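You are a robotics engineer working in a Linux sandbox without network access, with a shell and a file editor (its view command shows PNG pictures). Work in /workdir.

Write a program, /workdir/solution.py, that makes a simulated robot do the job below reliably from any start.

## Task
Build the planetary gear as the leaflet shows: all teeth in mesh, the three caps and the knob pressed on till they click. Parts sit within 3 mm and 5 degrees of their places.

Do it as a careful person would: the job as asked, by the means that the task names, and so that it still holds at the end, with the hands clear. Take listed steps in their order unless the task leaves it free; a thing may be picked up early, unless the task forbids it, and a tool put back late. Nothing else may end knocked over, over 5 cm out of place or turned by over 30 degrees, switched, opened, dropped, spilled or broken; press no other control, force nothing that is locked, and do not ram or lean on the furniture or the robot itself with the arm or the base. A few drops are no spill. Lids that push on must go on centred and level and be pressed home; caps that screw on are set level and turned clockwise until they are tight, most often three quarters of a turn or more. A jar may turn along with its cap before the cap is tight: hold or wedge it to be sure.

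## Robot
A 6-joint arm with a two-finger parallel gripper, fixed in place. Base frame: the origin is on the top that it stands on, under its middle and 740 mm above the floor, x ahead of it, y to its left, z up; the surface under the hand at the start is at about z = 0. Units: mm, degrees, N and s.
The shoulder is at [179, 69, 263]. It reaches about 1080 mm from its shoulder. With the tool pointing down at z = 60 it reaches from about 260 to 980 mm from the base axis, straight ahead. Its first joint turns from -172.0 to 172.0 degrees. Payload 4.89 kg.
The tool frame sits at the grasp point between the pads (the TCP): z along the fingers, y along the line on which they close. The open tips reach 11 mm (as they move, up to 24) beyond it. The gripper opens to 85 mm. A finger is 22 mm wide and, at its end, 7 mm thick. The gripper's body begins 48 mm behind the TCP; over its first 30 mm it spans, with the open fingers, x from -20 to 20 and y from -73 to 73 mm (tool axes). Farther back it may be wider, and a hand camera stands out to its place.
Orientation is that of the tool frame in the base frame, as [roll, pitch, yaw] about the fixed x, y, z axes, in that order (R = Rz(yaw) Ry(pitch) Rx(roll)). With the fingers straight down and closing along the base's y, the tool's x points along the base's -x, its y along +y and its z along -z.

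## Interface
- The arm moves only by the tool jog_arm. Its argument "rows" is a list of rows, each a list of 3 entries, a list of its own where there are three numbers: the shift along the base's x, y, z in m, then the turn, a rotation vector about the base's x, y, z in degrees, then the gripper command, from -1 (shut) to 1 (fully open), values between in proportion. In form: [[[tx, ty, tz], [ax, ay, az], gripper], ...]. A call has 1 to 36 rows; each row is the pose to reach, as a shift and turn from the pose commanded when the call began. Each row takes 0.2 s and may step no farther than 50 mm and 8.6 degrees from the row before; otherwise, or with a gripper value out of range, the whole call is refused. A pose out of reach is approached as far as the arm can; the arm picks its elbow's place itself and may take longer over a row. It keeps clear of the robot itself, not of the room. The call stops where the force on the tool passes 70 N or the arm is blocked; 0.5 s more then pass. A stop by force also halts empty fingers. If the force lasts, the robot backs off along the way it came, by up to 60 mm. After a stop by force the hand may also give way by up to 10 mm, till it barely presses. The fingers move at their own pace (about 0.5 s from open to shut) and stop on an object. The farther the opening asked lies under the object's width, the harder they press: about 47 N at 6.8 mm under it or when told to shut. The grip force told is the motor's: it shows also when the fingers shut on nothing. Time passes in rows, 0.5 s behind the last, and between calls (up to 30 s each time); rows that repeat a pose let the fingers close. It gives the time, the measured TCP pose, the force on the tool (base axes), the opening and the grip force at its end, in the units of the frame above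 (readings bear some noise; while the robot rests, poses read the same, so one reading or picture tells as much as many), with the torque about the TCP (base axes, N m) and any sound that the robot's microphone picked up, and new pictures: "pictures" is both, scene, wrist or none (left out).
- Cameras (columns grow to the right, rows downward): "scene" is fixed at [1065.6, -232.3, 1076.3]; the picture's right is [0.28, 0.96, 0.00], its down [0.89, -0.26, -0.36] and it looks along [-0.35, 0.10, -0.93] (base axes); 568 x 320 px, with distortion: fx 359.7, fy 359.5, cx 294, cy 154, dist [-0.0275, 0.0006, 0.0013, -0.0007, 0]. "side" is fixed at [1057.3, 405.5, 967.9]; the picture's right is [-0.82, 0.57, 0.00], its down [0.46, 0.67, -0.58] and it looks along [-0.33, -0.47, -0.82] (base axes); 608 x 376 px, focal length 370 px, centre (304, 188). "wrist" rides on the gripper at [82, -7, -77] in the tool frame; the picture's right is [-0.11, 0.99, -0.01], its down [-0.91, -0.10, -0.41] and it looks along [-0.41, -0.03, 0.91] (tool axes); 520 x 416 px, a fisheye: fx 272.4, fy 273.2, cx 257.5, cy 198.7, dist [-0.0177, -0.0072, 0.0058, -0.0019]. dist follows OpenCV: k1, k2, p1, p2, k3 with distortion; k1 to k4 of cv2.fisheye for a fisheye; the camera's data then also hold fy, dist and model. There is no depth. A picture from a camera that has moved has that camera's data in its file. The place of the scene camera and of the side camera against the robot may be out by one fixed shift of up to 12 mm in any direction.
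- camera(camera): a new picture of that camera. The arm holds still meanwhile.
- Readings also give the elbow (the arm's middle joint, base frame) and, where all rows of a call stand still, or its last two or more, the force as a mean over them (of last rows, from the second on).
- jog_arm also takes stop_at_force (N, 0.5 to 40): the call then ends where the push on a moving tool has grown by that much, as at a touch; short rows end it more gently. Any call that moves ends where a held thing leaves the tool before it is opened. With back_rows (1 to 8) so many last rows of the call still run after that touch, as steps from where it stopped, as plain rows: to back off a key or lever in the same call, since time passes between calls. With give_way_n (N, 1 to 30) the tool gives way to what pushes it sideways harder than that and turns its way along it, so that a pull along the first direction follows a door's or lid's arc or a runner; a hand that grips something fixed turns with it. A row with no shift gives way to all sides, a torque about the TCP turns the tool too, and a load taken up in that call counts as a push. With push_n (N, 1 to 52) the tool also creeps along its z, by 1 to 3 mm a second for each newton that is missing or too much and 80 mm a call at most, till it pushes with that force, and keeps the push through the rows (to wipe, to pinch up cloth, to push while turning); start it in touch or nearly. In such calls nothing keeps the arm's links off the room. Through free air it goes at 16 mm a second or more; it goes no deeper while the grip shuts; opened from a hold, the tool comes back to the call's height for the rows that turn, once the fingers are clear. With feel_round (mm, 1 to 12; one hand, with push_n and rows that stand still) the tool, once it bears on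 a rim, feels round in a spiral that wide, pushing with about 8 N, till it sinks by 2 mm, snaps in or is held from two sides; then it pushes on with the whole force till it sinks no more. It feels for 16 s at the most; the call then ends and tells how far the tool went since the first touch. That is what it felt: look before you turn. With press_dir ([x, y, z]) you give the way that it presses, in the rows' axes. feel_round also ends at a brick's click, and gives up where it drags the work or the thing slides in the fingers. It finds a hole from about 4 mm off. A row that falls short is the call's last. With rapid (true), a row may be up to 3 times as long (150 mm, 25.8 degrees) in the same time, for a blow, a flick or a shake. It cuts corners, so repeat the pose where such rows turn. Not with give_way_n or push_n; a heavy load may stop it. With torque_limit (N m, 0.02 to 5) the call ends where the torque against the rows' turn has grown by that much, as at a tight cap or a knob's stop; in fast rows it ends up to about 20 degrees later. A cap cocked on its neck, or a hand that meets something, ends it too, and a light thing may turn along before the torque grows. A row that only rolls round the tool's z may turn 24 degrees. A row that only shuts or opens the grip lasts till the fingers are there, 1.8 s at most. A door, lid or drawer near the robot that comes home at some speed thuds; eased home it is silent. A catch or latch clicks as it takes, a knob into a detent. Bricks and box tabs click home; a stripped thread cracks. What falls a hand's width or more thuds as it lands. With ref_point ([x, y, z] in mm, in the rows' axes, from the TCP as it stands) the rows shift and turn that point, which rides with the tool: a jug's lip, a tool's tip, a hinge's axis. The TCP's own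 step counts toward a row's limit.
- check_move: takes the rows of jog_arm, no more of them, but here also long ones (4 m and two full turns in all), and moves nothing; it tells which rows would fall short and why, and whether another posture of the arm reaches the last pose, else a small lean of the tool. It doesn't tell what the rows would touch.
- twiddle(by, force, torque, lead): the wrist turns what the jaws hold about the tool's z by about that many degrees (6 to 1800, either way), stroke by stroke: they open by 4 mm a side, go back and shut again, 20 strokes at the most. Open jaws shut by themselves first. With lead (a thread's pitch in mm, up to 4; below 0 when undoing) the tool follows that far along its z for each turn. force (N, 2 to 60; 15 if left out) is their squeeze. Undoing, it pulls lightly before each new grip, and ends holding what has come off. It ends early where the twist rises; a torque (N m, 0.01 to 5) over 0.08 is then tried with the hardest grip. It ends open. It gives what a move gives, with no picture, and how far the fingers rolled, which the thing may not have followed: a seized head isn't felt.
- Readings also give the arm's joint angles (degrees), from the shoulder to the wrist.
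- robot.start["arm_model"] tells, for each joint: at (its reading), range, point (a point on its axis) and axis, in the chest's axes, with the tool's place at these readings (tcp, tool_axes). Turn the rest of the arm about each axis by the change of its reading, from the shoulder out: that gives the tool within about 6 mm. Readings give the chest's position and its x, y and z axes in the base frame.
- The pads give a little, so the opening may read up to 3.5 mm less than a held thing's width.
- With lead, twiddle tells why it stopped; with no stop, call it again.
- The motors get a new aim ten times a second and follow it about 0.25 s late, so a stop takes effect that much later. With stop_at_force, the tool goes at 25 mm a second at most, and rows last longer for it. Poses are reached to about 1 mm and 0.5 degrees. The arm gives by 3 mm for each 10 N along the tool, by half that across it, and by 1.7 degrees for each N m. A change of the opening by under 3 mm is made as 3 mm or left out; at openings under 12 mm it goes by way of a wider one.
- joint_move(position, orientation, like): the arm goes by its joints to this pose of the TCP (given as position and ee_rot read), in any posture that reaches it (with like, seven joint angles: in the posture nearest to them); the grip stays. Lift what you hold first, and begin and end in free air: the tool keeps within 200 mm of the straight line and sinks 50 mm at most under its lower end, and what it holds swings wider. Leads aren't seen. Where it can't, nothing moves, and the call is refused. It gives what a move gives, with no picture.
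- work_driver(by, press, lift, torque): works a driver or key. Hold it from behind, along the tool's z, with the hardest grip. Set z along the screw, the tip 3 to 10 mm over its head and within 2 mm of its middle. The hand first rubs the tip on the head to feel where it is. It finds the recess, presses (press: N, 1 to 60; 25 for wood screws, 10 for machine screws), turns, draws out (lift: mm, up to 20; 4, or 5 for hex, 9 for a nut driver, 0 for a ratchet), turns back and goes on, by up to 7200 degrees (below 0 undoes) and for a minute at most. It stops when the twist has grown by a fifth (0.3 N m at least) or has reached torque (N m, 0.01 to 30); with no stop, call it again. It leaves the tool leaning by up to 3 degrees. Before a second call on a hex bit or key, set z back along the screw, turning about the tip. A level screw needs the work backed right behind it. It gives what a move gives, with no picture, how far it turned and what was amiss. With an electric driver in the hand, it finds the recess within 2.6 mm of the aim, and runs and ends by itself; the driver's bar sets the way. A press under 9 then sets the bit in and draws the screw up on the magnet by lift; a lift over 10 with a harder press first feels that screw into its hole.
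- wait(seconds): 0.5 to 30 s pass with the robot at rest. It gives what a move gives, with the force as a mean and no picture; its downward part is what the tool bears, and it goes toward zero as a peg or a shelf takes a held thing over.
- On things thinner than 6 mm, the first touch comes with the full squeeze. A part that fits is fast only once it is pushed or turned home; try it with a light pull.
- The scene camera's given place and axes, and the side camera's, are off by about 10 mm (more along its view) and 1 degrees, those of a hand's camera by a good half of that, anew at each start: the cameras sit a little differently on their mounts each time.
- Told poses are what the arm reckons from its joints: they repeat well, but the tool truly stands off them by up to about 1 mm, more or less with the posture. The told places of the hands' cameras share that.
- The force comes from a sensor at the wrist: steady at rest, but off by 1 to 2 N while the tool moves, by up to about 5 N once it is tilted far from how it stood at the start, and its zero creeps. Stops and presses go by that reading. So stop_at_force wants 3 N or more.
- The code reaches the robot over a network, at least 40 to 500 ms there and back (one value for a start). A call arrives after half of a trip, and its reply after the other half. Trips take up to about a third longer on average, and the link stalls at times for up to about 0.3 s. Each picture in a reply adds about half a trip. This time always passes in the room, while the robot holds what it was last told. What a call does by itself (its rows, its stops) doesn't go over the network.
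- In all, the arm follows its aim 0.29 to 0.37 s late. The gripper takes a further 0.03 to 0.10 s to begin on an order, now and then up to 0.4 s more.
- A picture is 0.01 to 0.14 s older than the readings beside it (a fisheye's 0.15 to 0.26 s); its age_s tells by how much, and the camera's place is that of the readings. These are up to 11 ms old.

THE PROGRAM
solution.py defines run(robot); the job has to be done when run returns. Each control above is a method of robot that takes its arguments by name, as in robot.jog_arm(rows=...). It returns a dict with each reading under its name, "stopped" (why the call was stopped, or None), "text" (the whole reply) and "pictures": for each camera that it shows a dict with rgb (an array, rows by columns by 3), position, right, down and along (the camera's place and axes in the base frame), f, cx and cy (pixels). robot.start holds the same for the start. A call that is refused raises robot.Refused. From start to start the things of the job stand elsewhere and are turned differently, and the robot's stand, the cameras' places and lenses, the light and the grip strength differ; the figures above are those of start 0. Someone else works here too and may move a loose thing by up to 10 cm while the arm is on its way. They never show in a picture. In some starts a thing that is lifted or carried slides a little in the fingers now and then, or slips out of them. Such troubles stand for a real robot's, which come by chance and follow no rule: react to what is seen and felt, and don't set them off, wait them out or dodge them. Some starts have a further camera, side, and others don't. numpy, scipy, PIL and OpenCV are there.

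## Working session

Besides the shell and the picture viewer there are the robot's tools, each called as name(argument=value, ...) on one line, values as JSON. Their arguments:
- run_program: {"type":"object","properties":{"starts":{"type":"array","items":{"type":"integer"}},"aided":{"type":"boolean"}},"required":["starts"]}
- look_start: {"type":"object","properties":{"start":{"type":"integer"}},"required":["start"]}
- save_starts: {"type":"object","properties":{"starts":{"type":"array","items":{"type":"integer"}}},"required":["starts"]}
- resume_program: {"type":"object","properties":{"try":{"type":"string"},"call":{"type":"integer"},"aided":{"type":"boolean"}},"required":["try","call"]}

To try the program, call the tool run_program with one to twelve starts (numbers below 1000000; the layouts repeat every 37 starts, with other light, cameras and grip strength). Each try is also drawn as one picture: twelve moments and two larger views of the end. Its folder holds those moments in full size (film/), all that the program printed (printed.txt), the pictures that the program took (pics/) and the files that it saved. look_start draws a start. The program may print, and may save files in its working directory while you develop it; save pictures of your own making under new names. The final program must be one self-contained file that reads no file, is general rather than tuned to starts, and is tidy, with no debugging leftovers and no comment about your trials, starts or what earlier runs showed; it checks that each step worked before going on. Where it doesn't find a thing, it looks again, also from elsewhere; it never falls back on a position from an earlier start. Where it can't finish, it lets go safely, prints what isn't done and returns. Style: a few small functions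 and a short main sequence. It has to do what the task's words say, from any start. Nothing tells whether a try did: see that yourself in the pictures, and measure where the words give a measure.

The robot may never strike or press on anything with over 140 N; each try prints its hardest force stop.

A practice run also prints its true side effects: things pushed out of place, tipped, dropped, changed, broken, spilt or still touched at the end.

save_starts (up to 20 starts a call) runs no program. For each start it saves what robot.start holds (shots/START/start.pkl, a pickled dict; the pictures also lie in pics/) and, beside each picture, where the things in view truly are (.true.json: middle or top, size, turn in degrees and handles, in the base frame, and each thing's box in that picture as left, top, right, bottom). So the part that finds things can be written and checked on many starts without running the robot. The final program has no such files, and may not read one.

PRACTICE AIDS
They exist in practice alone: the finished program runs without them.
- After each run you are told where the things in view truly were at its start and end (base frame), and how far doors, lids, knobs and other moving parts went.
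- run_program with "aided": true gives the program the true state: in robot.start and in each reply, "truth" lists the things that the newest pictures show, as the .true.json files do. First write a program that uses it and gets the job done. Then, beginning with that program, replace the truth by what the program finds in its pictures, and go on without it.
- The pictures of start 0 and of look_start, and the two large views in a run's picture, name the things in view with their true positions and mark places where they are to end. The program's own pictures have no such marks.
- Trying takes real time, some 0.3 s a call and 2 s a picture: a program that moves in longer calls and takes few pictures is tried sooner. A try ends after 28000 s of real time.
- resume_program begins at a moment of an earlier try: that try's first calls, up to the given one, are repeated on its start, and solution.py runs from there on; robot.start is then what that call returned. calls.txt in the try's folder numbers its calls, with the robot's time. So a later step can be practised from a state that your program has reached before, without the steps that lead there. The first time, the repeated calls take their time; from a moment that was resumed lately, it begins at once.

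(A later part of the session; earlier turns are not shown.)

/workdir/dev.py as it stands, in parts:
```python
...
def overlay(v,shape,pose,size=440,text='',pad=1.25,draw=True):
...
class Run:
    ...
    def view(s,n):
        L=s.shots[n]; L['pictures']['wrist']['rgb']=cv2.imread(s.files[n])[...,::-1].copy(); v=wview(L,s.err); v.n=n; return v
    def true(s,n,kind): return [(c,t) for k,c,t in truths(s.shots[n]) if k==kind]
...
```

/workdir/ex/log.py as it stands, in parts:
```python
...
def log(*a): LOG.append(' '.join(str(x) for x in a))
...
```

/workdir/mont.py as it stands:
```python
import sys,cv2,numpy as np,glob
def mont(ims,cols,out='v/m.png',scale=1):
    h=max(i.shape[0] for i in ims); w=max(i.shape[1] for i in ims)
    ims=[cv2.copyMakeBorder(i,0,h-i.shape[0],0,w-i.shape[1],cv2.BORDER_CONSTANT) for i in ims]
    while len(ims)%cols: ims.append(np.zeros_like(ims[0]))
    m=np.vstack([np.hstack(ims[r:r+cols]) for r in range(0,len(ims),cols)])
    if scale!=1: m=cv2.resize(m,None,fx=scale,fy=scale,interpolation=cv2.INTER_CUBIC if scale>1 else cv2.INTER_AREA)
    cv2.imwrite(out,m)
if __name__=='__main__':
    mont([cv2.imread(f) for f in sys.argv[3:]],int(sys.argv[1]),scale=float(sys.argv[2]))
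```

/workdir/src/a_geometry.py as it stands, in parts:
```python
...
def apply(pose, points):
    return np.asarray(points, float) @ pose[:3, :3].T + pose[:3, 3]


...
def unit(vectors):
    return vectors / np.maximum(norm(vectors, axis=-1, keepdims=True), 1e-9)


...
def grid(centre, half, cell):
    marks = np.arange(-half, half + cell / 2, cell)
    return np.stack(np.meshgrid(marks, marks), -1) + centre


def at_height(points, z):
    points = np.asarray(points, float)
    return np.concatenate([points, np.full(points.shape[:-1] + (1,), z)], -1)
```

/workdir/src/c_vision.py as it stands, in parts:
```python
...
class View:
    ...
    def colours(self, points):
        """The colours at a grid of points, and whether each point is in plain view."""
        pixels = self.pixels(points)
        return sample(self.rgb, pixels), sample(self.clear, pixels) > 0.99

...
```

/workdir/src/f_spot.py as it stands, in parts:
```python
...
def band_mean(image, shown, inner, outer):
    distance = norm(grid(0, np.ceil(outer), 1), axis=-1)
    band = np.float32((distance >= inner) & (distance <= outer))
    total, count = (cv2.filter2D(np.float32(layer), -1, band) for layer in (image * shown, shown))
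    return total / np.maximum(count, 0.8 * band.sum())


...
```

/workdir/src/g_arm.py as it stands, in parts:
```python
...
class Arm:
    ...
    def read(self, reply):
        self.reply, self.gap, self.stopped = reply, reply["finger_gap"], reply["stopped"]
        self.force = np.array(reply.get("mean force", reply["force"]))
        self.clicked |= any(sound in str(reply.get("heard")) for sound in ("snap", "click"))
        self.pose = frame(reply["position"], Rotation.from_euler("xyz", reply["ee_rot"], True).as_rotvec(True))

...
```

```bash
cd /workdir && cat ex/drop.py; cat dev.py; cat t19.py t21.py; for s in 13 23 19; do echo == $s; grep -nE "DROP|change|any way|ends|TROUBLE|STEP.*cap" runs/019_start$s/log.txt | tail -22 | cut -c1-230; done
```

```text
# practice harness: the fingers are opened somewhere on the way to the seat
import random
PLAN={}
_travel=Arm.travel; _carry=carry; _fit=fit
def carry(bench,step):
    arm=bench.arm
    if not PLAN:
        rnd=random.Random(int(abs(sum(arm.robot.start['position']))*10)+SALT)
        PLAN.update({s:(rnd.random()<CHANCE[s.kind],rnd.uniform(.15,1)) for s in STEPS})
    go,at=PLAN[step]
    if not go: return _carry(bench,step)
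    def travel(s,goal):
        Arm.travel=_travel; PLAN[step]=(False,0)
        path=s.room.route(s.aim,goal,s.hand()); P=np.array([(p@s.held)[:2,3] for p in [s.aim]+path])
        d=np.cumsum(norm(np.diff(P,axis=0),axis=1)); k=min(int(np.searchsorted(d,max(at*d[-1],d[-1]-(1-at)*250))),len(path)-2)
        rows=s.rows(path[:k+1][:34]); rows+=[rows[-1][:2]+[min(1.,rows[-1][2]+.6)]]*2
        s.read(s.robot.jog_arm(rows=rows)); s.aim=s.pose; s.opening=min(OPEN,s.opening+25)
        log("HARNESS drop",step.kind,ps(s.pose@s.held),'from plate',round(norm((s.pose@s.held)[:2,3]-bench.plate[:2,3])))
        raise Trouble("the part slipped out of the fingers")
    Arm.travel=travel
    try: return _carry(bench,step)
    finally: Arm.travel=_travel
SALT=2
CHANCE=dict(ring=.3,planet=.15,sun=.3,carrier=.3,cap=.4,knob=.6)
_take=take; T0={}
def take(bench,step):
    t=bench.arm.reply['t']
    if t-T0.setdefault(step,t)>520: raise RuntimeError('harness: step takes too long')
    return _take(bench,step)
import glob,pickle,json,time,sys
import numpy as np
np.set_printoptions(suppress=True,precision=2,linewidth=170)
for f in sorted(glob.glob('/workdir/src/[a-y]_*.py')): exec(compile(open(f).read(),f,'exec'))
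from mont import mont
def toolof(L):
    M=frame(L['position']); M[:3,:3]=Rotation.from_euler('xyz',L['ee_rot'],degrees=True).as_matrix(); return M
def wview(L,err=np.eye(4)): return View(L['pictures']['wrist'],toolof(L),L['finger_gap'],err)
def overlay(v,shape,pose,size=440,text='',pad=1.25,draw=True):
    pts,px,n=v.outline(shape,pose); allp=v.pixels(apply(pose,shape.rims[:,:3]))
    c=(allp.max(0)+allp.min(0))/2; r=(allp.max(0)-allp.min(0)).max()/2*pad+4; k=2*r/size
    img=np.asarray(v.lens['rgb'])[...,::-1].copy(); e=cv2.morphologyEx(v.clear,cv2.MORPH_GRADIENT,np.ones((2,2)))>0
    if draw: img[e]=(255,0,255)
    im=cv2.warpAffine(img,np.array([[k,0,c[0]-r],[0,k,c[1]-r]]),(size,size),flags=cv2.INTER_CUBIC|cv2.WARP_INVERSE_MAP)
    if draw:
        for p in (px-c+r)/k: cv2.circle(im,(int(round(p[0])),int(round(p[1]))),1,(0,255,0),-1)
    cv2.putText(im,text,(3,14),0,.5,(0,0,255),1); return im
def ps(p): return f"({p[0,3]:.2f},{p[1,3]:.2f},{p[2,3]:.2f}) yaw {yaw_of(p):.1f} tilt {tilt_of(p):.1f}"
KN={'ring gear':'ring','planet gear':'planet','sun gear':'sun','planet carrier':'carrier','axle cap':'cap','drive knob':'knob','gear leaflet':'leaflet'}
def truths(L):
    out=[]
    for t in L.get('truth',[]):
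        if t['name'] not in KN: continue
        k=KN[t['name']]; c=np.array(t['centre'],float)
        if k=='carrier': c[:2]+=polar(10.1*t['size'][0]/88.1,t['yaw']-90)
        out.append((k,c,t))
    return out
class Run:
    def __init__(s,name):
        s.d=glob.glob(f'/workdir/runs/{name}')[0]; s.R=pickle.load(open(s.d+'/rec.pkl','rb')); s.__dict__.update(s.R)
        s.files=sorted(glob.glob(s.d+'/pics/*wrist.png'),key=lambda f:int(f.split('/')[-1].split('_')[0]))
        if len(s.files)==len(s.shots)+1: s.files=s.files[1:]
        assert len(s.files)==len(s.shots),(len(s.files),len(s.shots))
        s.shapes=kit_shapes(s.scale)
    def view(s,n):
        L=s.shots[n]; L['pictures']['wrist']['rgb']=cv2.imread(s.files[n])[...,::-1].copy(); v=wview(L,s.err); v.n=n; return v
    def true(s,n,kind): return [(c,t) for k,c,t in truths(s.shots[n]) if k==kind]
ALL=['012_start0']+[f'013_start{i}' for i in range(1,13)]+[f'014_start{i}' for i in range(13,25)]+[f'015_start{i}' for i in range(25,37)]
def crop(v,c,r,size=220,text=''):
    p=v.pixels(np.array(c,float)); k=2*r*v.lens['f']/norm(v.pose[:3,3]-c)/size
    im=cv2.warpAffine(np.asarray(v.lens['rgb'])[...,::-1].copy(),np.array([[k,0,p[0]-k*size/2],[0,k,p[1]-k*size/2]]),(size,size),flags=cv2.INTER_CUBIC|cv2.WARP_INVERSE_MAP)
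    cv2.putText(im,text,(3,14),0,.45,(0,0,255),1); return im
from dev import *
import dev
REC=[]; LOG=[]
dev.log=lambda *a: LOG.append(' '.join(map(str,a))); dev.truth=lambda *a:''; dev.REC=REC
def mk(R,fx,V):
    it=iter(V[1:])
    b=Bench.__new__(Bench); b.shapes,b.level,b.scale,b.plate,b.mishap=R.shapes,R.level,R.scale,R.plate,True
    a=b.arm=Arm.__new__(Arm); a.pose=a.aim=V[-1].tool; a.room=Room(); a.room.fixtures=dict(enumerate(fx)); a.look_at=lambda *x: next(it)
    a.misses=[]; a.gap=a.opening=85.; a.load=np.zeros((0,4))
    class Rb: 
        def check_move(s,**k): return ''
    a.robot=Rb(); return b
if __name__=='__main__':
  for name in sys.argv[1:]:
    R=Run(name); done=set()
    for e in [e for e in R.rec if e[0]=='any']:
      _,kind,ns,seen,pose,fx=e; spot=seen[0] if isinstance(seen,tuple) else seen[:2,3]; sh=R.shapes[kind]
      T=[(c,t) for j in ns for c,t in R.true(j,kind) if t['tilt'] or c[2]<R.level+45]
      if not T: continue
      c,t=min(T,key=lambda x:norm(x[0][:2]-spot))
      if isinstance(seen,tuple) and seen[1]>50: spot=c[:2]+3
      if norm(c[:2]-spot)>40 or (kind,*(c//4)) in done: continue
      done.add((kind,*(c//4)))
      V=[R.view(n) for n in ns]; b=mk(R,fx,V); t0=time.time()
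      with suppress(Trouble): b.look_round(kind,spot,V[0])
      p=REC[-1][4]; t1=time.time(); out=''
      if norm(c[:2]-R.plate[:2,3])<100 and kind not in('ring','carrier'):
        b.arm.room.loose=b.posts(kind,p)
        try: plan_grasp(b,[s for s in STEPS if s.kind==kind][-1],p); out=LOG[-1]
        except Trouble: out='NO GRASP'
      print(name[4:],ns[-1],kind,(c-apply(p,(0,0,sh.height/2))).round(),'tilt %.0f/%.0f ag %.2f t %.0f %.0f'%(tilt_of(p),t['tilt'],agreement(V,sh,p),t1-t0,time.time()-t1),out[:25],flush=True)
from dev import *
ims=[]
for a in sys.argv[2:]:
  name,n=a.split(':'); R=Run(name)
  e=[e for e in R.rec if e[0]=='any' and e[2][-1]==int(n)][0]
  for k in e[2]:
    v=R.view(k); c=min((c for j in e[2] for c,t in R.true(j,e[1]) if t['tilt'] or c[2]<R.level+40),key=lambda c:norm(c[:2]-e[3][0]),default=e[4][:3,3])
    ims.append(crop(v,c,float(sys.argv[1]),250,f'{name[4:]} {k}'))
mont(ims,4)
== 13
194:TROUBLE the part slipped out of the fingers 699.3 None
199:STEP Step(kind='cap', axle=240, height=37, entry=11) 709.4
200:  change 64 93 [763.79 343.75  14.12] 0.49794146 0.1489354 TRUE-EST [-23.79 -82.75 -11.62] yaw -168.0 tilt 90
201:  any way 97 (742.31,345.80,-4.87) yaw 20.8 tilt 88.2 0.21 TRUE-EST [ -3.16 -92.24  14.64] yaw -168.0 tilt 90
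216:TROUBLE no cap is in sight 808.9 None
221:STEP Step(kind='cap', axle=240, height=37, entry=11) 821.0
222:  change 64 114 [763.79 343.75  14.12] 0.49806204 0.13978644 TRUE-EST [-23.79 -82.75 -11.62] yaw -168.0 tilt 90
223:  any way 118 (780.49,326.43,21.56) yaw 4.6 tilt 86.5 0.18 TRUE-EST [-41.37 -72.87 -12.01] yaw -168.0 tilt 90
240:TROUBLE no cap is in sight 937.5 None
245:STEP Step(kind='cap', axle=240, height=37, entry=11) 950.2
246:  change 64 137 [763.79 343.75  14.12] 0.49653858 0.1109573 TRUE-EST [-23.79 -82.75 -11.62] yaw -168.0 tilt 90
247:  any way 141 (783.62,339.93,-5.00) yaw -111.1 tilt 98.1 0.16 TRUE-EST [-44.05 -86.34  16.05] yaw -168.0 tilt 90
262:TROUBLE no cap is in sight 1054.3 None
267:STEP Step(kind='cap', axle=240, height=37, entry=11) 1066.1
268:  change 64 158 [763.79 343.75  14.12] 0.49729204 0.13613223 TRUE-EST [-23.79 -82.75 -11.62] yaw -168.0 tilt 90
269:  any way 162 (741.54,331.23,8.25) yaw 37.4 tilt 87.3 0.19 TRUE-EST [ -2.22 -77.69   1.4 ] yaw -168.0 tilt 90
284:TROUBLE no cap is in sight 1167.2 None
289:STEP Step(kind='cap', axle=240, height=37, entry=11) 1180.8
290:  change 64 179 [763.79 343.75  14.12] 0.49854434 0.14531772 TRUE-EST [-23.79 -82.75 -11.62] yaw -168.0 tilt 90
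291:  any way 183 (763.71,343.40,6.78) yaw 176.0 tilt 90.2 0.22 TRUE-EST [-24.33 -89.87   3.24] yaw -168.0 tilt 90
308:TROUBLE no cap is in sight 1293.3 None
313:STEP Step(kind='cap', axle=240, height=37, entry=11) 1306.9
== 23
185:  ends [92] [1.08 0.7 ]
191:  down 0 [-0.15 -0.09  6.93  0.1  -0.17  0.05] [-0.3  0.   1. ] 14.7 False stopped in row 5: the force on the tool changed by as much a
194:  down 1 [-0.36 -0.24  1.43 -0.24 -0.37 -0.29] [-0.2  0.9  1.3] 14.7 False stopped in row 3: the force on the tool changed by as much a
203:STEP Step(kind='cap', axle=240, height=37, entry=11) 777.3
221:TROUBLE no cap is in sight 873.9 None
226:STEP Step(kind='cap', axle=240, height=37, entry=11) 884.1
227:  change 39 119 [ 564.85 -310.74   18.97] 0.48379442 0.25513563 TRUE-EST [ 7.15 -5.26 -9.47] yaw 136.0 tilt 68
228:  any way 123 (577.32,-320.34,24.98) yaw -132.2 tilt 91.3 0.22 TRUE-EST [-0.9  -1.71 -7.81] yaw 136.0 tilt 68
243:TROUBLE no cap is in sight 1002.6 None
248:STEP Step(kind='cap', axle=240, height=37, entry=11) 1013.6
249:  change 39 140 [ 565.85 -310.72   18.97] 0.47983146 0.25833163 TRUE-EST [ 6.15 -5.28 -9.47] yaw 136.0 tilt 68
250:  any way 144 (577.73,-320.18,25.14) yaw -140.1 tilt 90.8 0.23 TRUE-EST [-1.29 -1.86 -8.03] yaw 136.0 tilt 68
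264:TROUBLE no cap is in sight 1124.0 None
269:STEP Step(kind='cap', axle=240, height=37, entry=11) 1135.0
270:  change 39 160 [ 566.83 -309.71   18.97] 0.48286244 0.25359747 TRUE-EST [ 5.17 -6.29 -9.47] yaw 136.0 tilt 68
271:  any way 164 (581.16,-323.37,26.08) yaw 27.5 tilt 98.0 0.2 TRUE-EST [-4.02  2.01 -8.04] yaw 136.0 tilt 68
285:TROUBLE no cap is in sight 1241.3 None
290:STEP Step(kind='cap', axle=240, height=37, entry=11) 1252.3
291:  change 39 180 [ 564.85 -310.74   18.97] 0.4785838 0.25286055 TRUE-EST [ 7.15 -5.26 -9.47] yaw 136.0 tilt 68
292:  any way 184 (577.48,-320.28,24.88) yaw 31.9 tilt 90.5 0.22 TRUE-EST [-1.03 -1.75 -7.82] yaw 136.0 tilt 68
307:TROUBLE no cap is in sight 1367.6 None
312:STEP Step(kind='cap', axle=240, height=37, entry=11) 1378.2
== 19
147:  down 0 [-0.18  0.39  6.43  0.36  0.   -0.16] [-0.6  0.7 -0.7] 16.1 False stopped in row 6: the force on the tool changed by as much a
150:  down 1 [-0.09  0.7   0.86 -0.66  0.26  0.23] [-0.7 -0.6  0. ] 16.1 False stopped in row 3: the force on the tool changed by as much a
158:STEP Step(kind='cap', axle=240, height=37, entry=11) 559.6
174:  any way 87 (302.19,-1.35,48.74) yaw 138.1 tilt 99.2 0.15 TRUE-EST [323.91 205.13   0.54] yaw 130.0 tilt 0
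176:TROUBLE no cap is in sight 661.1 None
181:STEP Step(kind='cap', axle=240, height=37, entry=11) 675.1
182:  change 47 91 [765.88 298.83  13.75] 0.5 0.1336806 TRUE-EST [ -66.88 -125.83   26.25] yaw -150.0 tilt 0
183:  any way 95 (768.54,278.04,1.25) yaw -117.1 tilt 99.8 0.17 TRUE-EST [ -51.4  -121.7    25.12] yaw 36.0 tilt 0
199:TROUBLE no cap is in sight 798.2 None
204:STEP Step(kind='cap', axle=240, height=37, entry=11) 810.3
205:  change 47 113 [765.88 298.83  13.75] 0.5 0.1293314 TRUE-EST [ -66.88 -125.83   26.25] yaw -150.0 tilt 0
206:  any way 117 (749.39,309.16,8.47) yaw 169.7 tilt 87.0 0.15 TRUE-EST [ -49.82 -144.13   39.11] yaw -150.0 tilt 0
220:TROUBLE no cap is in sight 912.0 None
225:STEP Step(kind='cap', axle=240, height=37, entry=11) 923.6
226:  change 47 133 [765.88 298.83  13.75] 0.5 0.14795242 TRUE-EST [ -66.88 -125.83   26.25] yaw -150.0 tilt 0
227:  any way 137 (748.63,309.24,8.91) yaw 152.5 tilt 87.8 0.15 TRUE-EST [ -49.02 -144.21   38.79] yaw -150.0 tilt 0
245:TROUBLE no cap is in sight 1051.5 None
250:STEP Step(kind='cap', axle=240, height=37, entry=11) 1064.9
251:  change 47 157 [765.88 298.83  13.75] 0.5 0.1322492 TRUE-EST [ -66.88 -125.83   26.25] yaw -150.0 tilt 0
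252:  any way 161 (765.80,302.08,-6.27) yaw -70.5 tilt 84.7 0.14 TRUE-EST [ -48.73 -145.84   30.53] yaw 36.0 tilt 0
269:TROUBLE no cap is in sight 1185.9 None
274:STEP Step(kind='cap', axle=240, height=37, entry=11) 1197.8
```

```bash
cd /workdir && cat mont.py && cat > t27.py <<'E'
from dev import *
ims=[]
for name,a,b in (('019_start13',64,93),('019_start23',39,119),('019_start19',47,91)):
    R=Run(name)
    for n in (a,b): ims.append(np.asarray(R.view(n).lens['rgb'])[...,::-1].copy())
mont(ims,2)
E
python3 t27.py; sed -n 203,221p runs/019_start23/log.txt | cut -c1-200; sed -n 158,176p runs/019_start19/log.txt | cut -c1-200
```

```text
import sys,cv2,numpy as np,glob
def mont(ims,cols,out='v/m.png',scale=1):
    h=max(i.shape[0] for i in ims); w=max(i.shape[1] for i in ims)
    ims=[cv2.copyMakeBorder(i,0,h-i.shape[0],0,w-i.shape[1],cv2.BORDER_CONSTANT) for i in ims]
    while len(ims)%cols: ims.append(np.zeros_like(ims[0]))
    m=np.vstack([np.hstack(ims[r:r+cols]) for r in range(0,len(ims),cols)])
    if scale!=1: m=cv2.resize(m,None,fx=scale,fy=scale,interpolation=cv2.INTER_CUBIC if scale>1 else cv2.INTER_AREA)
    cv2.imwrite(out,m)
if __name__=='__main__':
    mont([cv2.imread(f) for f in sys.argv[3:]],int(sys.argv[1]),scale=float(sys.argv[2]))
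STEP Step(kind='cap', axle=240, height=37, entry=11) 777.3
  loose 100 knob(452,-141)1.5 cap(82,-244)1.0 carrier(-130,-234)1.0
  loose 101 knob(452,-141)1.5 carrier(-130,-234)1.0
  loose 102 knob(452,-141)1.5 carrier(-130,-234)1.0
  loose 103 carrier(-138,-244)0.9 knob(452,-141)1.5
  loose 104 knob(453,-143)1.5 carrier(566,-299)1.0 carrier(-138,-244)0.9
  loose 105 knob(453,-143)1.5 carrier(-138,-244)0.9
  loose 106 knob(453,-143)1.5 carrier(-138,-244)0.9
  loose 107 knob(454,-142)1.4 cap(446,-362)1.0 cap(161,-177)1.0 carrier(-138,-244)0.9
  loose 108 knob(454,-142)1.4 cap(161,-177)1.0 carrier(-138,-244)0.9
  loose 109 knob(453,-142)1.4 cap(161,-177)1.0 carrier(-138,-244)0.9
  loose 110 knob(453,-142)1.4 carrier(-138,-244)0.9
  loose 111 knob(453,-142)1.4 carrier(-138,-244)0.9
  loose 112 knob(452,-142)1.5 carrier(-138,-244)0.9
  loose 113 carrier(546,-257)0.9 knob(452,-142)1.5 carrier(-138,-244)0.9
  loose 114 knob(452,-140)1.4 carrier(-138,-244)0.9
  loose 115 knob(452,-142)1.5 carrier(-138,-244)0.9
  loose 116 knob(452,-142)1.5 carrier(-138,-244)0.9
TROUBLE no cap is in sight 873.9 None
STEP Step(kind='cap', axle=240, height=37, entry=11) 559.6
  loose 71 
  loose 72 carrier(665,171)1.1
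  loose 73 knob(791,44)1.4
  loose 74 knob(791,44)1.4
  loose 75 knob(791,44)1.4
  loose 76 knob(792,43)1.4 carrier(669,235)1.0
  loose 77 knob(791,45)1.4 carrier(669,235)1.0
  loose 78 knob(792,43)1.4 carrier(669,235)1.0
  loose 79 knob(791,44)1.4 carrier(669,235)1.0
  loose 80 cap(578,301)1.0 knob(791,44)1.4 carrier(669,235)1.0
  loose 81 knob(791,44)1.4
  loose 82 knob(791,44)1.4
  loose 83 knob(792,44)1.5 carrier(694,239)1.0
  loose 84 knob(792,44)1.5 carrier(694,239)1.0
  examine 84 (301.48,8.24,-10.02) yaw 0.0 tilt 0.0 0.02
  any way 87 (302.19,-1.35,48.74) yaw 138.1 tilt 99.2 0.15 TRUE-EST [323.91 205.13   0.54] yaw 130.0 tilt 0
  loose 88 knob(792,44)1.5 carrier(694,239)1.0
TROUBLE no cap is in sight 661.1 None
```

View /workdir/v/m.png

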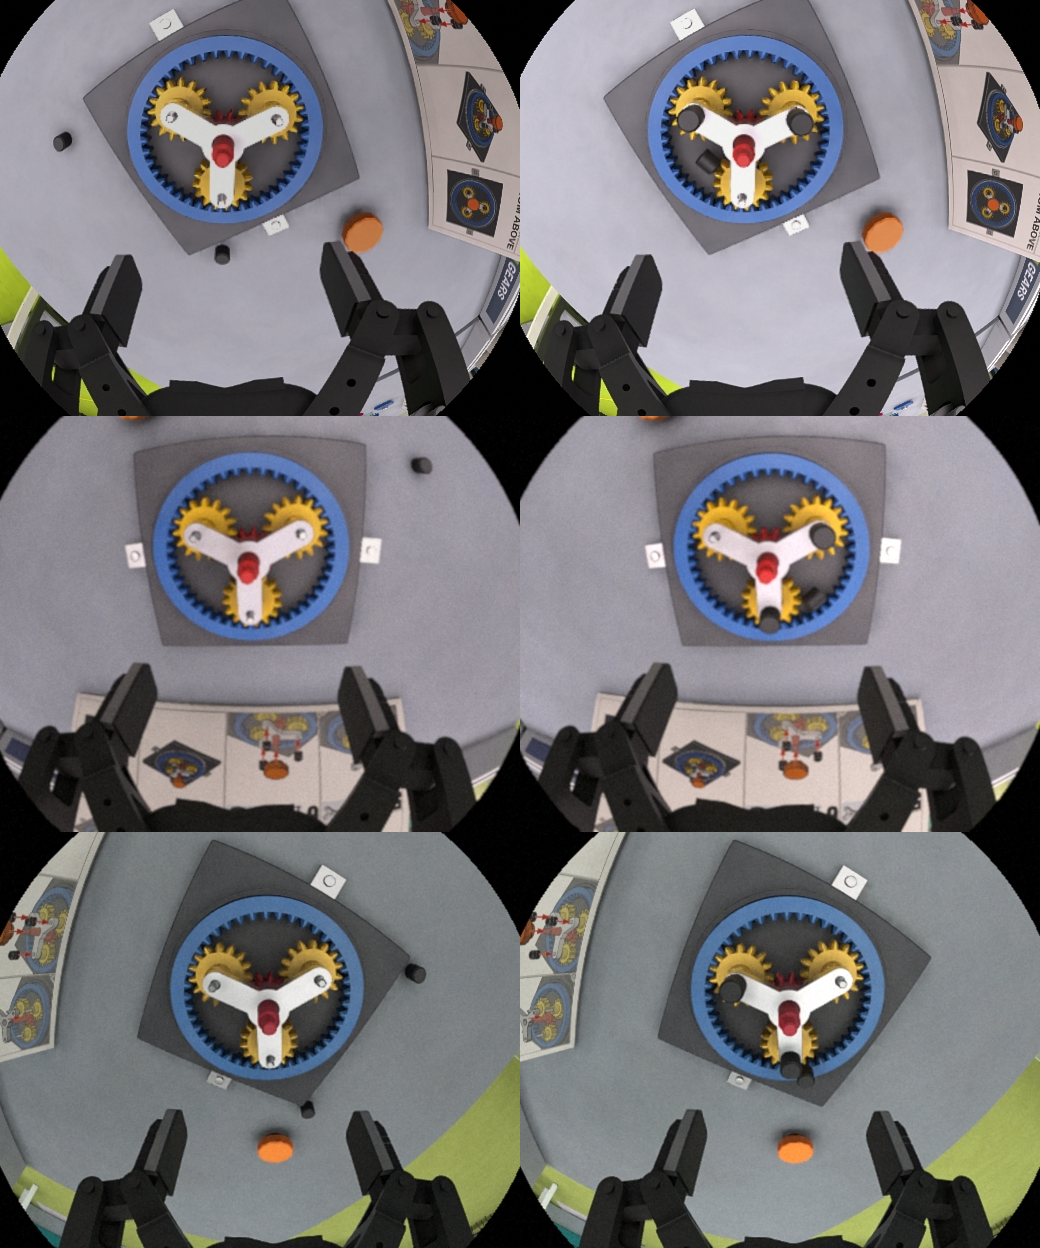

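```bash
cd /workdir && for s in 17 16; do echo == $s; awk '/HARNESS drop cap/{f=1} f' runs/019_start$s/log.txt | grep -E "HARNESS|change|any way|ends|TROUBLE|STEP|aside|chosen|part|gripped" | head -48 | cut -c1-190; done
```

```text
== 17
HARNESS drop cap (220.68,597.69,100.33) yaw 26.7 tilt 0.6 from plate 6
TROUBLE the part slipped out of the fingers 310.9 thud
STEP Step(kind='cap', axle=0, height=37, entry=11) 320.9
  change 39 45 [249.65 572.51  18.97] 0.4020737 0.10022869 TRUE-EST [  6.35   0.49 -10.97] yaw 79.0 tilt 90
  any way 49 (263.04,571.25,15.14) yaw 97.5 tilt 88.4 0.29 TRUE-EST [0.83 0.36 0.64] yaw 79.0 tilt 90
  ends [50, 51] [0.99 1.44 0.7 ]
TROUBLE the hand cannot get at the cap 372.0 None
STEP Step(kind='cap', axle=0, height=37, entry=11) 383.2
  change 39 54 [249.68 571.51  18.97] 0.40041006 0.1280862 TRUE-EST [  6.32   1.49 -10.97] yaw 79.0 tilt 90
  any way 58 (262.90,571.23,15.00) yaw -116.6 tilt 88.7 0.29 TRUE-EST [0.93 0.17 0.81] yaw 79.0 tilt 90
  ends [59, 60] [0.99 1.37 0.7 ]
TROUBLE the hand cannot get at the cap 436.1 None
STEP Step(kind='cap', axle=0, height=37, entry=11) 446.9
  change 39 63 [248.65 572.48  18.97] 0.40876237 0.12312112 TRUE-EST [  7.35   0.52 -10.97] yaw 79.0 tilt 90
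  any way 67 (262.97,571.21,15.06) yaw -106.5 tilt 88.7 0.3 TRUE-EST [0.91 0.37 0.76] yaw 79.0 tilt 90
  ends [68, 69] [1.   1.41 0.7 ]
TROUBLE the hand cannot get at the cap 497.8 None
STEP Step(kind='cap', axle=0, height=37, entry=11) 508.6
  change 39 72 [248.68 571.48  18.97] 0.40968138 0.13496679 TRUE-EST [  7.32   1.52 -10.97] yaw 79.0 tilt 90
  any way 76 (262.99,571.29,15.19) yaw -109.9 tilt 88.4 0.29 TRUE-EST [0.86 0.17 0.58] yaw 79.0 tilt 90
  ends [77, 78] [1.   1.41 0.7 ]
TROUBLE the hand cannot get at the cap 560.0 None
STEP Step(kind='cap', axle=0, height=37, entry=11) 570.6
  change 39 81 [248.68 571.48  18.97] 0.40291503 0.12538038 TRUE-EST [  7.32   1.52 -10.97] yaw 79.0 tilt 90
  any way 85 (262.91,571.15,15.13) yaw -126.9 tilt 88.6 0.28 TRUE-EST [0.94 0.36 0.67] yaw 79.0 tilt 90
  ends [86, 87] [1.   1.41 0.7 ]
TROUBLE the hand cannot get at the cap 622.2 None
STEP Step(kind='cap', axle=0, height=37, entry=11) 632.8
  change 39 90 [249.68 571.51  18.97] 0.4028525 0.12766537 TRUE-EST [  6.32   1.49 -10.97] yaw 79.0 tilt 90
  any way 94 (262.95,571.31,15.29) yaw -108.6 tilt 88.7 0.29 TRUE-EST [0.91 0.25 0.53] yaw 79.0 tilt 90
  ends [95, 96] [0.99 1.32 0.7 ]
TROUBLE the hand cannot get at the cap 683.7 None
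STEP Step(kind='cap', axle=0, height=37, entry=11) 694.1
  change 39 99 [249.68 571.51  18.97] 0.4028213 0.12789242 TRUE-EST [  6.32   1.49 -10.97] yaw 79.0 tilt 90
  any way 103 (262.97,571.36,15.18) yaw 83.1 tilt 87.7 0.29 TRUE-EST [0.89 0.18 0.51] yaw 79.0 tilt 90
  ends [104, 105] [1.   1.38 0.7 ]
TROUBLE the hand cannot get at the cap 743.6 None
STEP Step(kind='cap', axle=0, height=37, entry=11) 754.2
  change 39 108 [249.68 571.51  18.97] 0.40528002 0.12990071 TRUE-EST [  6.32   1.49 -10.97] yaw 79.0 tilt 90
  any way 112 (262.92,571.23,15.22) yaw -137.8 tilt 87.8 0.29 TRUE-EST [0.94 0.29 0.47] yaw 79.0 tilt 90
  ends [113, 114] [1.   1.41 0.7 ]
TROUBLE the hand cannot get at the cap 804.7 None
STEP Step(kind='cap', axle=0, height=37, entry=11) 815.3
== 16
HARNESS drop cap (773.77,183.13,57.84) yaw 24.5 tilt 0.3 from plate 63
TROUBLE the part slipped out of the fingers 703.5 None
STEP Step(kind='cap', axle=120, height=37, entry=11) 715.7
  change 69 80 [808.08 125.86  19.25] 0.48628303 0.08516493 TRUE-EST [  7.92  -7.86 -22.75] yaw 67.0 tilt 90
  any way 84 (822.72,115.49,3.76) yaw -129.7 tilt 87.7 0.49 TRUE-EST [ 0.18 -0.41 -0.07] yaw 67.0 tilt 90
  ends [85, 86] [0.39 0.19 0.7 ]
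  chosen 383 467 23 [   3.33  553.37  -82.31   29.25  -13.59 -157.25] 0
  part cap 81 87 (822.64,115.47,3.76) yaw -129.7 tilt 87.7 0.48 0.37 TRUE-EST [ 0.26 -0.4  -0.06] yaw 67.0 tilt 90
  gripped 14.5 15.0 28.6
TROUBLE the cap has to be stood upright first 781.0 None
  chosen 1 21 22 [ -34.69  545.47  -14.3   -40.16   42.97 -141.07] 0
  aside stopped in row 18: the force on the tool changed by as much as was asked; the commanded pose now lies on the row's line, as far along as the tool got [ 0.9  0.6 -0.5] 0.4529142196827
STEP Step(kind='cap', axle=120, height=37, entry=11) 807.0
  change 69 90 [767.45 247.33  19.24] 0.18989597 0.102430835 TRUE-EST [-86.45 -34.33  22.26] yaw 81.0 tilt 0
  any way 94 (648.00,-24.21,-3.59) yaw -6.3 tilt 0.7 0.65 TRUE-EST [0.09 0.23 0.09] yaw 14.0 tilt 0
  ends [91] [1.03 0.7 ]
  chosen 70 101 23 [-18.53 485.22   8.23  -4.44   6.66  56.21] 0
  part cap 91 95 (647.92,-24.36,-3.38) yaw -3.5 tilt 0.0 0.64 0.61 TRUE-EST [ 0.08  0.36 -0.12] yaw 14.0 tilt 0
  gripped 14.7 15.0 31.1
  chosen 0 66 21 [  1.43 600.7   54.36  -3.97   6.6   60.37] 0
  down 0 [-0.09 -0.01  1.09  0.17  0.1  -0.13] [-0.2  0.   1.6] 14.7 False stopped in row 7: the force on the tool changed by as much a
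  chosen 0 49 0 [  3.93 589.03  59.94   0.    -0.    63.16] 0
STEP Step(kind='cap', axle=240, height=37, entry=11) 884.1
  ends [99] [1.05 0.7 ]
  chosen 72 101 23 [ 26.52 668.35   8.27  -4.43   6.67  56.26] 0
  part cap 99 100 (656.64,480.84,-2.83) yaw 0.2 tilt 0.0 0.74 0.62 TRUE-EST [ 0.36  0.16 -0.67] yaw -61.0 tilt 0
  gripped 14.5 15.0 27.9
  chosen 0 70 20 [ 11.57 636.44  56.54  -5.16  -6.26 -48.99] 0
TROUBLE the part slipped out of the fingers 906.4 None
STEP Step(kind='cap', axle=240, height=37, entry=11) 919.5
  change 69 104 [721.15 269.71  19.24] 0.18276124 0.120476395 TRUE-EST [-40.15 -56.71  22.26] yaw 81.0 tilt 0
  any way 108 (603.41,450.52,11.95) yaw 3.2 tilt 179.9 0.68 TRUE-EST [-0.39  0.49 -0.45] yaw -116.0 tilt 180
  ends [105] [0.45 0.7 ]
  chosen 486 514 23 [ 42.88 752.57 -39.9  -40.69 -42.49 -38.32] 0
  part cap 105 109 (603.41,450.56,11.95) yaw 3.2 tilt 179.9 0.68 0.2 TRUE-EST [-0.4   0.44 -0.45] yaw -116.0 tilt 180
TROUBLE the cap has moved 967.1 None
STEP Step(kind='cap', axle=240, height=37, entry=11) 980.9
  change 69 112 [766.46 246.32  19.24] 0.19736448 0.1269535 TRUE-EST [-28.46 -65.32  22.26] yaw 33.0 tilt 0
  any way 116 (603.44,450.50,11.66) yaw 15.3 tilt 179.8 0.67 TRUE-EST [-0.44  0.48 -0.16] yaw -116.0 tilt 180
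  ends [113] [0.45 0.7 ]
  chosen 486 514 23 [ 43.33 742.08 -42.74 -38.79 -44.16 -40.81] 0
  part cap 113 117 (603.46,450.53,11.63) yaw 15.3 tilt 179.8 0.67 0.18 TRUE-EST [-0.47  0.44 -0.13] yaw -116.0 tilt 180
TROUBLE the cap has moved 1025.1 None
STEP Step(kind='cap', axle=240, height=37, entry=11) 1039.1
  change 69 120 [720.55 239.7   19.24] 0.17885306 0.123067304 TRUE-EST [-39.55 -26.7   22.26] yaw 81.0 tilt 0
  any way 124 (603.33,450.58,11.65) yaw 5.3 tilt 179.9 0.68 TRUE-EST [-0.31  0.42 -0.15] yaw -116.0 tilt 180
  ends [121] [0.44 0.7 ]
  chosen 486 515 23 [ 43.25 744.19 -42.21 -39.18 -43.83 -40.52] 0
```

```bash
cd /workdir && awk '/HARNESS drop cap/{f=1} f' runs/019_start16/log.txt | grep -E "HARNESS|change|any way|ends|TROUBLE|STEP|aside|chosen|part|gripped" | tail -n +49 | cut -c1-160 | head -40; cat > t27.py <<'E'
from dev import *
ims=[]
R=Run('019_start16')
for e in R.rec:
    if e[0]=='table' and e[3] in (109,117):
        ims.append(overlay(R.view(e[3]),R.shapes['cap'],e[4],330,str(e[3]),pad=3)); ims.append(overlay(R.view(e[3]),R.shapes['cap'],e[4],330,str(e[3]),pad=3,draw=False))
R=Run('019_start17')
e=[e for e in R.rec if e[0]=='any' and e[2][-1]==49][0]
for n in e[2]: ims.append(overlay(R.view(n),R.shapes['cap'],e[4],330,str(n),pad=5))
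mont(ims,4)
E
python3 t27.py
```

```text
  part cap 121 125 (603.33,450.64,11.62) yaw 5.3 tilt 179.9 0.68 0.21 TRUE-EST [-0.31  0.36 -0.12] yaw -116.0 tilt 180
  gripped 14.5 15.0 28.8
TROUBLE the cap has to be stood upright first 1089.6 None
  chosen 203 224 22 [ -41.88  422.23  -49.61  -16.97   54.22 -110.61] 0
  aside stopped in row 19: the force on the tool changed by as much as was asked; the commanded pose now lies on the row's line, as far along as the tool got [0
STEP Step(kind='cap', axle=240, height=37, entry=11) 1118.5
  change 69 128 [771.57 238.39  19.24] 0.15831651 0.10241118 TRUE-EST [-33.57 -57.39  22.26] yaw 33.0 tilt 0
  any way 132 (654.26,-34.05,11.82) yaw 6.8 tilt 179.6 0.67 TRUE-EST [-0.31  0.07 -0.32] yaw -117.0 tilt 180
  ends [129] [0.4 0.7]
  chosen 486 511 23 [-23.92 697.81 -24.13 -54.18  17.15  11.88] 0
  part cap 129 133 (654.34,-34.20,11.80) yaw 6.8 tilt 179.6 0.66 0.48 TRUE-EST [-0.39  0.22 -0.3 ] yaw -117.0 tilt 180
  gripped 14.7 15.0 29.7
TROUBLE the cap has to be stood upright first 1165.0 None
  chosen 203 226 23 [ -41.76  422.11  -49.87  -16.81   54.26 -110.42] 0
  aside stopped in row 19: the force on the tool changed by as much as was asked; the commanded pose now lies on the row's line, as far along as the tool got [ 
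STEP Step(kind='cap', axle=240, height=37, entry=11) 1193.2
  change 69 136 [761.44 248.25  19.24] 0.18120147 0.106679134 TRUE-EST [-23.44 -67.25  22.26] yaw 33.0 tilt 0
  any way 140 (642.72,-22.04,3.75) yaw 66.7 tilt 88.2 0.5 TRUE-EST [0.7  0.16 0.01] yaw 59.0 tilt 90
  ends [141, 142] [0.2  1.01 0.7 ]
  chosen 354 387 23 [-19.64 700.49 -24.66 -55.45   9.56   6.52] 0
  part cap 137 143 (630.77,-14.78,4.02) yaw 66.7 tilt 91.8 0.5 0.3 TRUE-EST [-0.19  0.67  0.22] yaw 59.0 tilt 90
  gripped 14.5 15.0 32.8
TROUBLE the cap has to be stood upright first 1257.8 None
  chosen 11 31 22 [-37.76 378.56 -57.06  13.3   29.37 -64.26] 0
  aside stopped in row 10: the force on the tool changed by as much as was asked; the commanded pose now lies on the row's line, as far along as the tool got [1
STEP Step(kind='cap', axle=240, height=37, entry=11) 1281.8
  change 69 146 [665.12 196.96  19.24] 0.14775522 0.09535628 TRUE-EST [15.88 16.04 22.26] yaw 81.0 tilt 0
  any way 150 (646.03,-111.11,10.62) yaw 7.2 tilt 179.5 0.67 TRUE-EST [-0.1   0.12  0.88] yaw 105.0 tilt 0
  ends [147] [1.04 0.7 ]
  chosen 72 101 23 [-26.88 489.38   6.98  -3.64   7.13  62.89] 0
  part cap 147 151 (646.11,-111.19,-3.34) yaw -2.7 tilt 0.0 0.66 0.65 TRUE-EST [-0.11  0.19 -0.16] yaw 105.0 tilt 0
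  gripped 14.7 15.0 27.2
  chosen 0 69 21 [  6.99 581.35  39.44   4.81   6.4  126.33] 0
TROUBLE the part slipped out of the fingers 1333.1 thud
STEP Step(kind='cap', axle=240, height=37, entry=11) 1345.4
  change 69 155 [696.18 267.38  19.24] 0.18611111 0.13125502 TRUE-EST [-15.18 -54.38  22.26] yaw 81.0 tilt 0
  any way 159 (765.80,62.95,4.43) yaw -47.1 tilt 92.3 0.5 TRUE-EST [ 0.09 -0.22 -0.13] yaw 147.0 tilt 90
  ends [160, 161] [0.89 0.27 0.7 ]
  chosen 348 383 23 [ -23.21  491.2  -132.04   14.54   54.71  107.63] 0
  part cap 156 162 (773.44,74.59,3.75) yaw -47.1 tilt 87.7 0.5 0.26 TRUE-EST [ 0.68  0.68 -0.05] yaw 147.0 tilt 90
```

View /workdir/v/m.png

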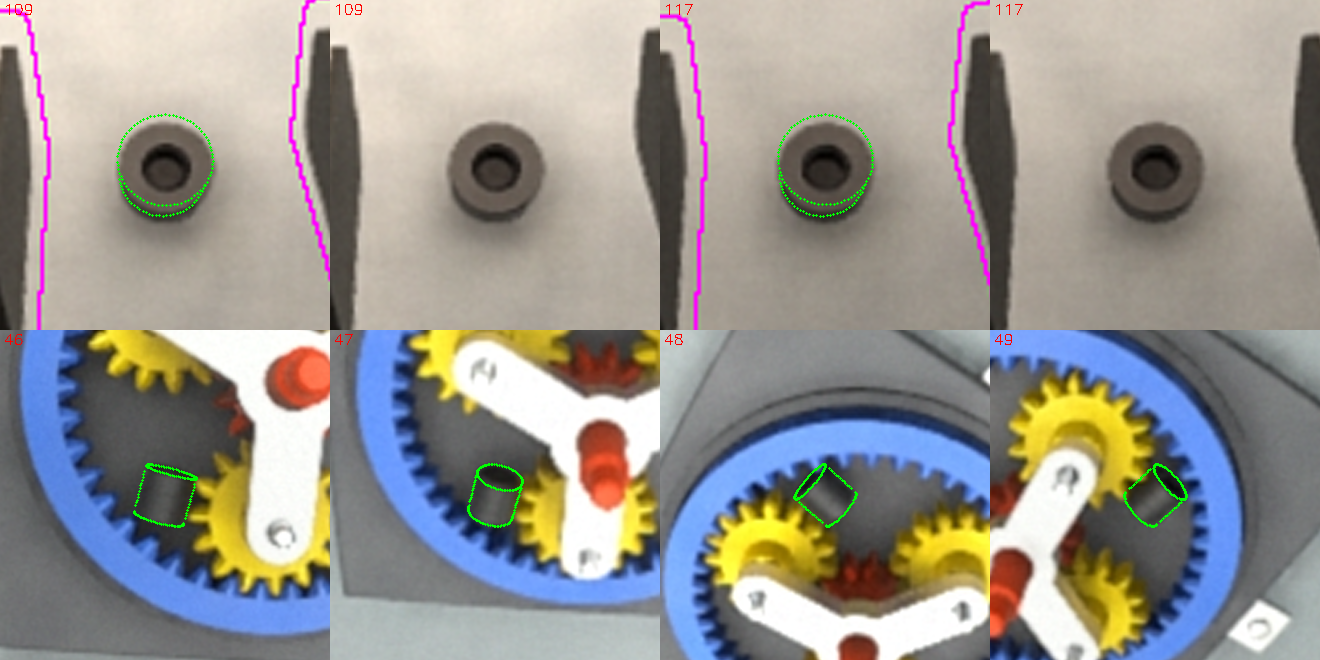

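```bash
cd /workdir && cat > t28.py <<'E'
from dev import *
import re
rows=[]
for d in sorted(glob.glob('runs/01[89]_start*')+glob.glob('runs/02*_start*')):
    try: txt=open(d+'/log.txt').read()
    except: continue
    prs=re.findall(r'change (\d+) (\d+)',txt)
    if not prs: continue
    R=Run(d[5:]); last=None
    for a,b in prs:
        a,b=int(a),int(b); old_v,view=R.view(a),R.view(b)
        seats=[e[3] for e in R.rec if e[0]=='seated' and e[1]=='cap' and e[2]<b]
        T=[c for c,t in R.true(b,'cap')]
        fitted=[s for s in seats if any(norm(c-apply(s,(0,0,7.5)))<4 for c in T)]
        loose=[c for c in T if all(norm(c-apply(s,(0,0,7.5)))>4 for s in fitted) and np.abs(apply(inv(R.plate),c)[:2]).max()<110]
        ground=apply(R.plate,at_height(grid(0,95*R.scale,1),12))
        (old,was),(new,shown)=old_v.colours(ground),view.colours(ground)
        eye=view.pose[:3,3]
        for s in fitted:
            for z in (2,8,14):
                shown&=norm(np.cross(unit(ground-eye),apply(s,(0,0,z))-eye),axis=-1)>10
        ratio=np.log((old.max(2)+20)/(new.max(2)+20))
        ch=band_mean(np.clip(ratio-np.median(ratio[shown]),-.5,.5),shown&was,0,7)
        spot=ground.reshape(-1,3)[ch.argmax()]
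        key=(len(fitted),tuple(np.round(np.array(loose).ravel()/5)))
        if key==last: continue
        last=key
        print(d[5:],b,len(fitted),'%.2f'%ch.max(),[(c-spot).round() for c in loose])
E
python3 t28.py
```

```text
019_start12 61 0 0.45 [array([-2., 13., 11.])]
019_start13 75 1 0.29 []
019_start13 93 3 0.46 [array([ 8.,  2., -4.])]
019_start14 65 2 0.10 []
019_start16 80 1 0.46 [array([ 10.,  -8., -15.])]
019_start16 90 1 0.11 []
019_start16 104 4 0.11 []
019_start17 45 0 0.32 [array([ 3.,  7., -3.])]
019_start19 58 1 0.50 [array([-5.,  2., 11.])]
019_start19 91 3 0.49 [array([-6.,  2., 11.])]
019_start20 65 1 0.09 []
019_start23 45 0 0.49 [array([0., 3., 9.])]
019_start23 55 0 0.15 []
019_start23 87 4 0.45 [array([ 5., -5., -2.])]
019_start23 119 6 0.45 [array([ 5., -5., -2.])]
019_start24 73 1 0.50 [array([-6., -3., 10.])]
019_start24 87 3 0.10 []
```

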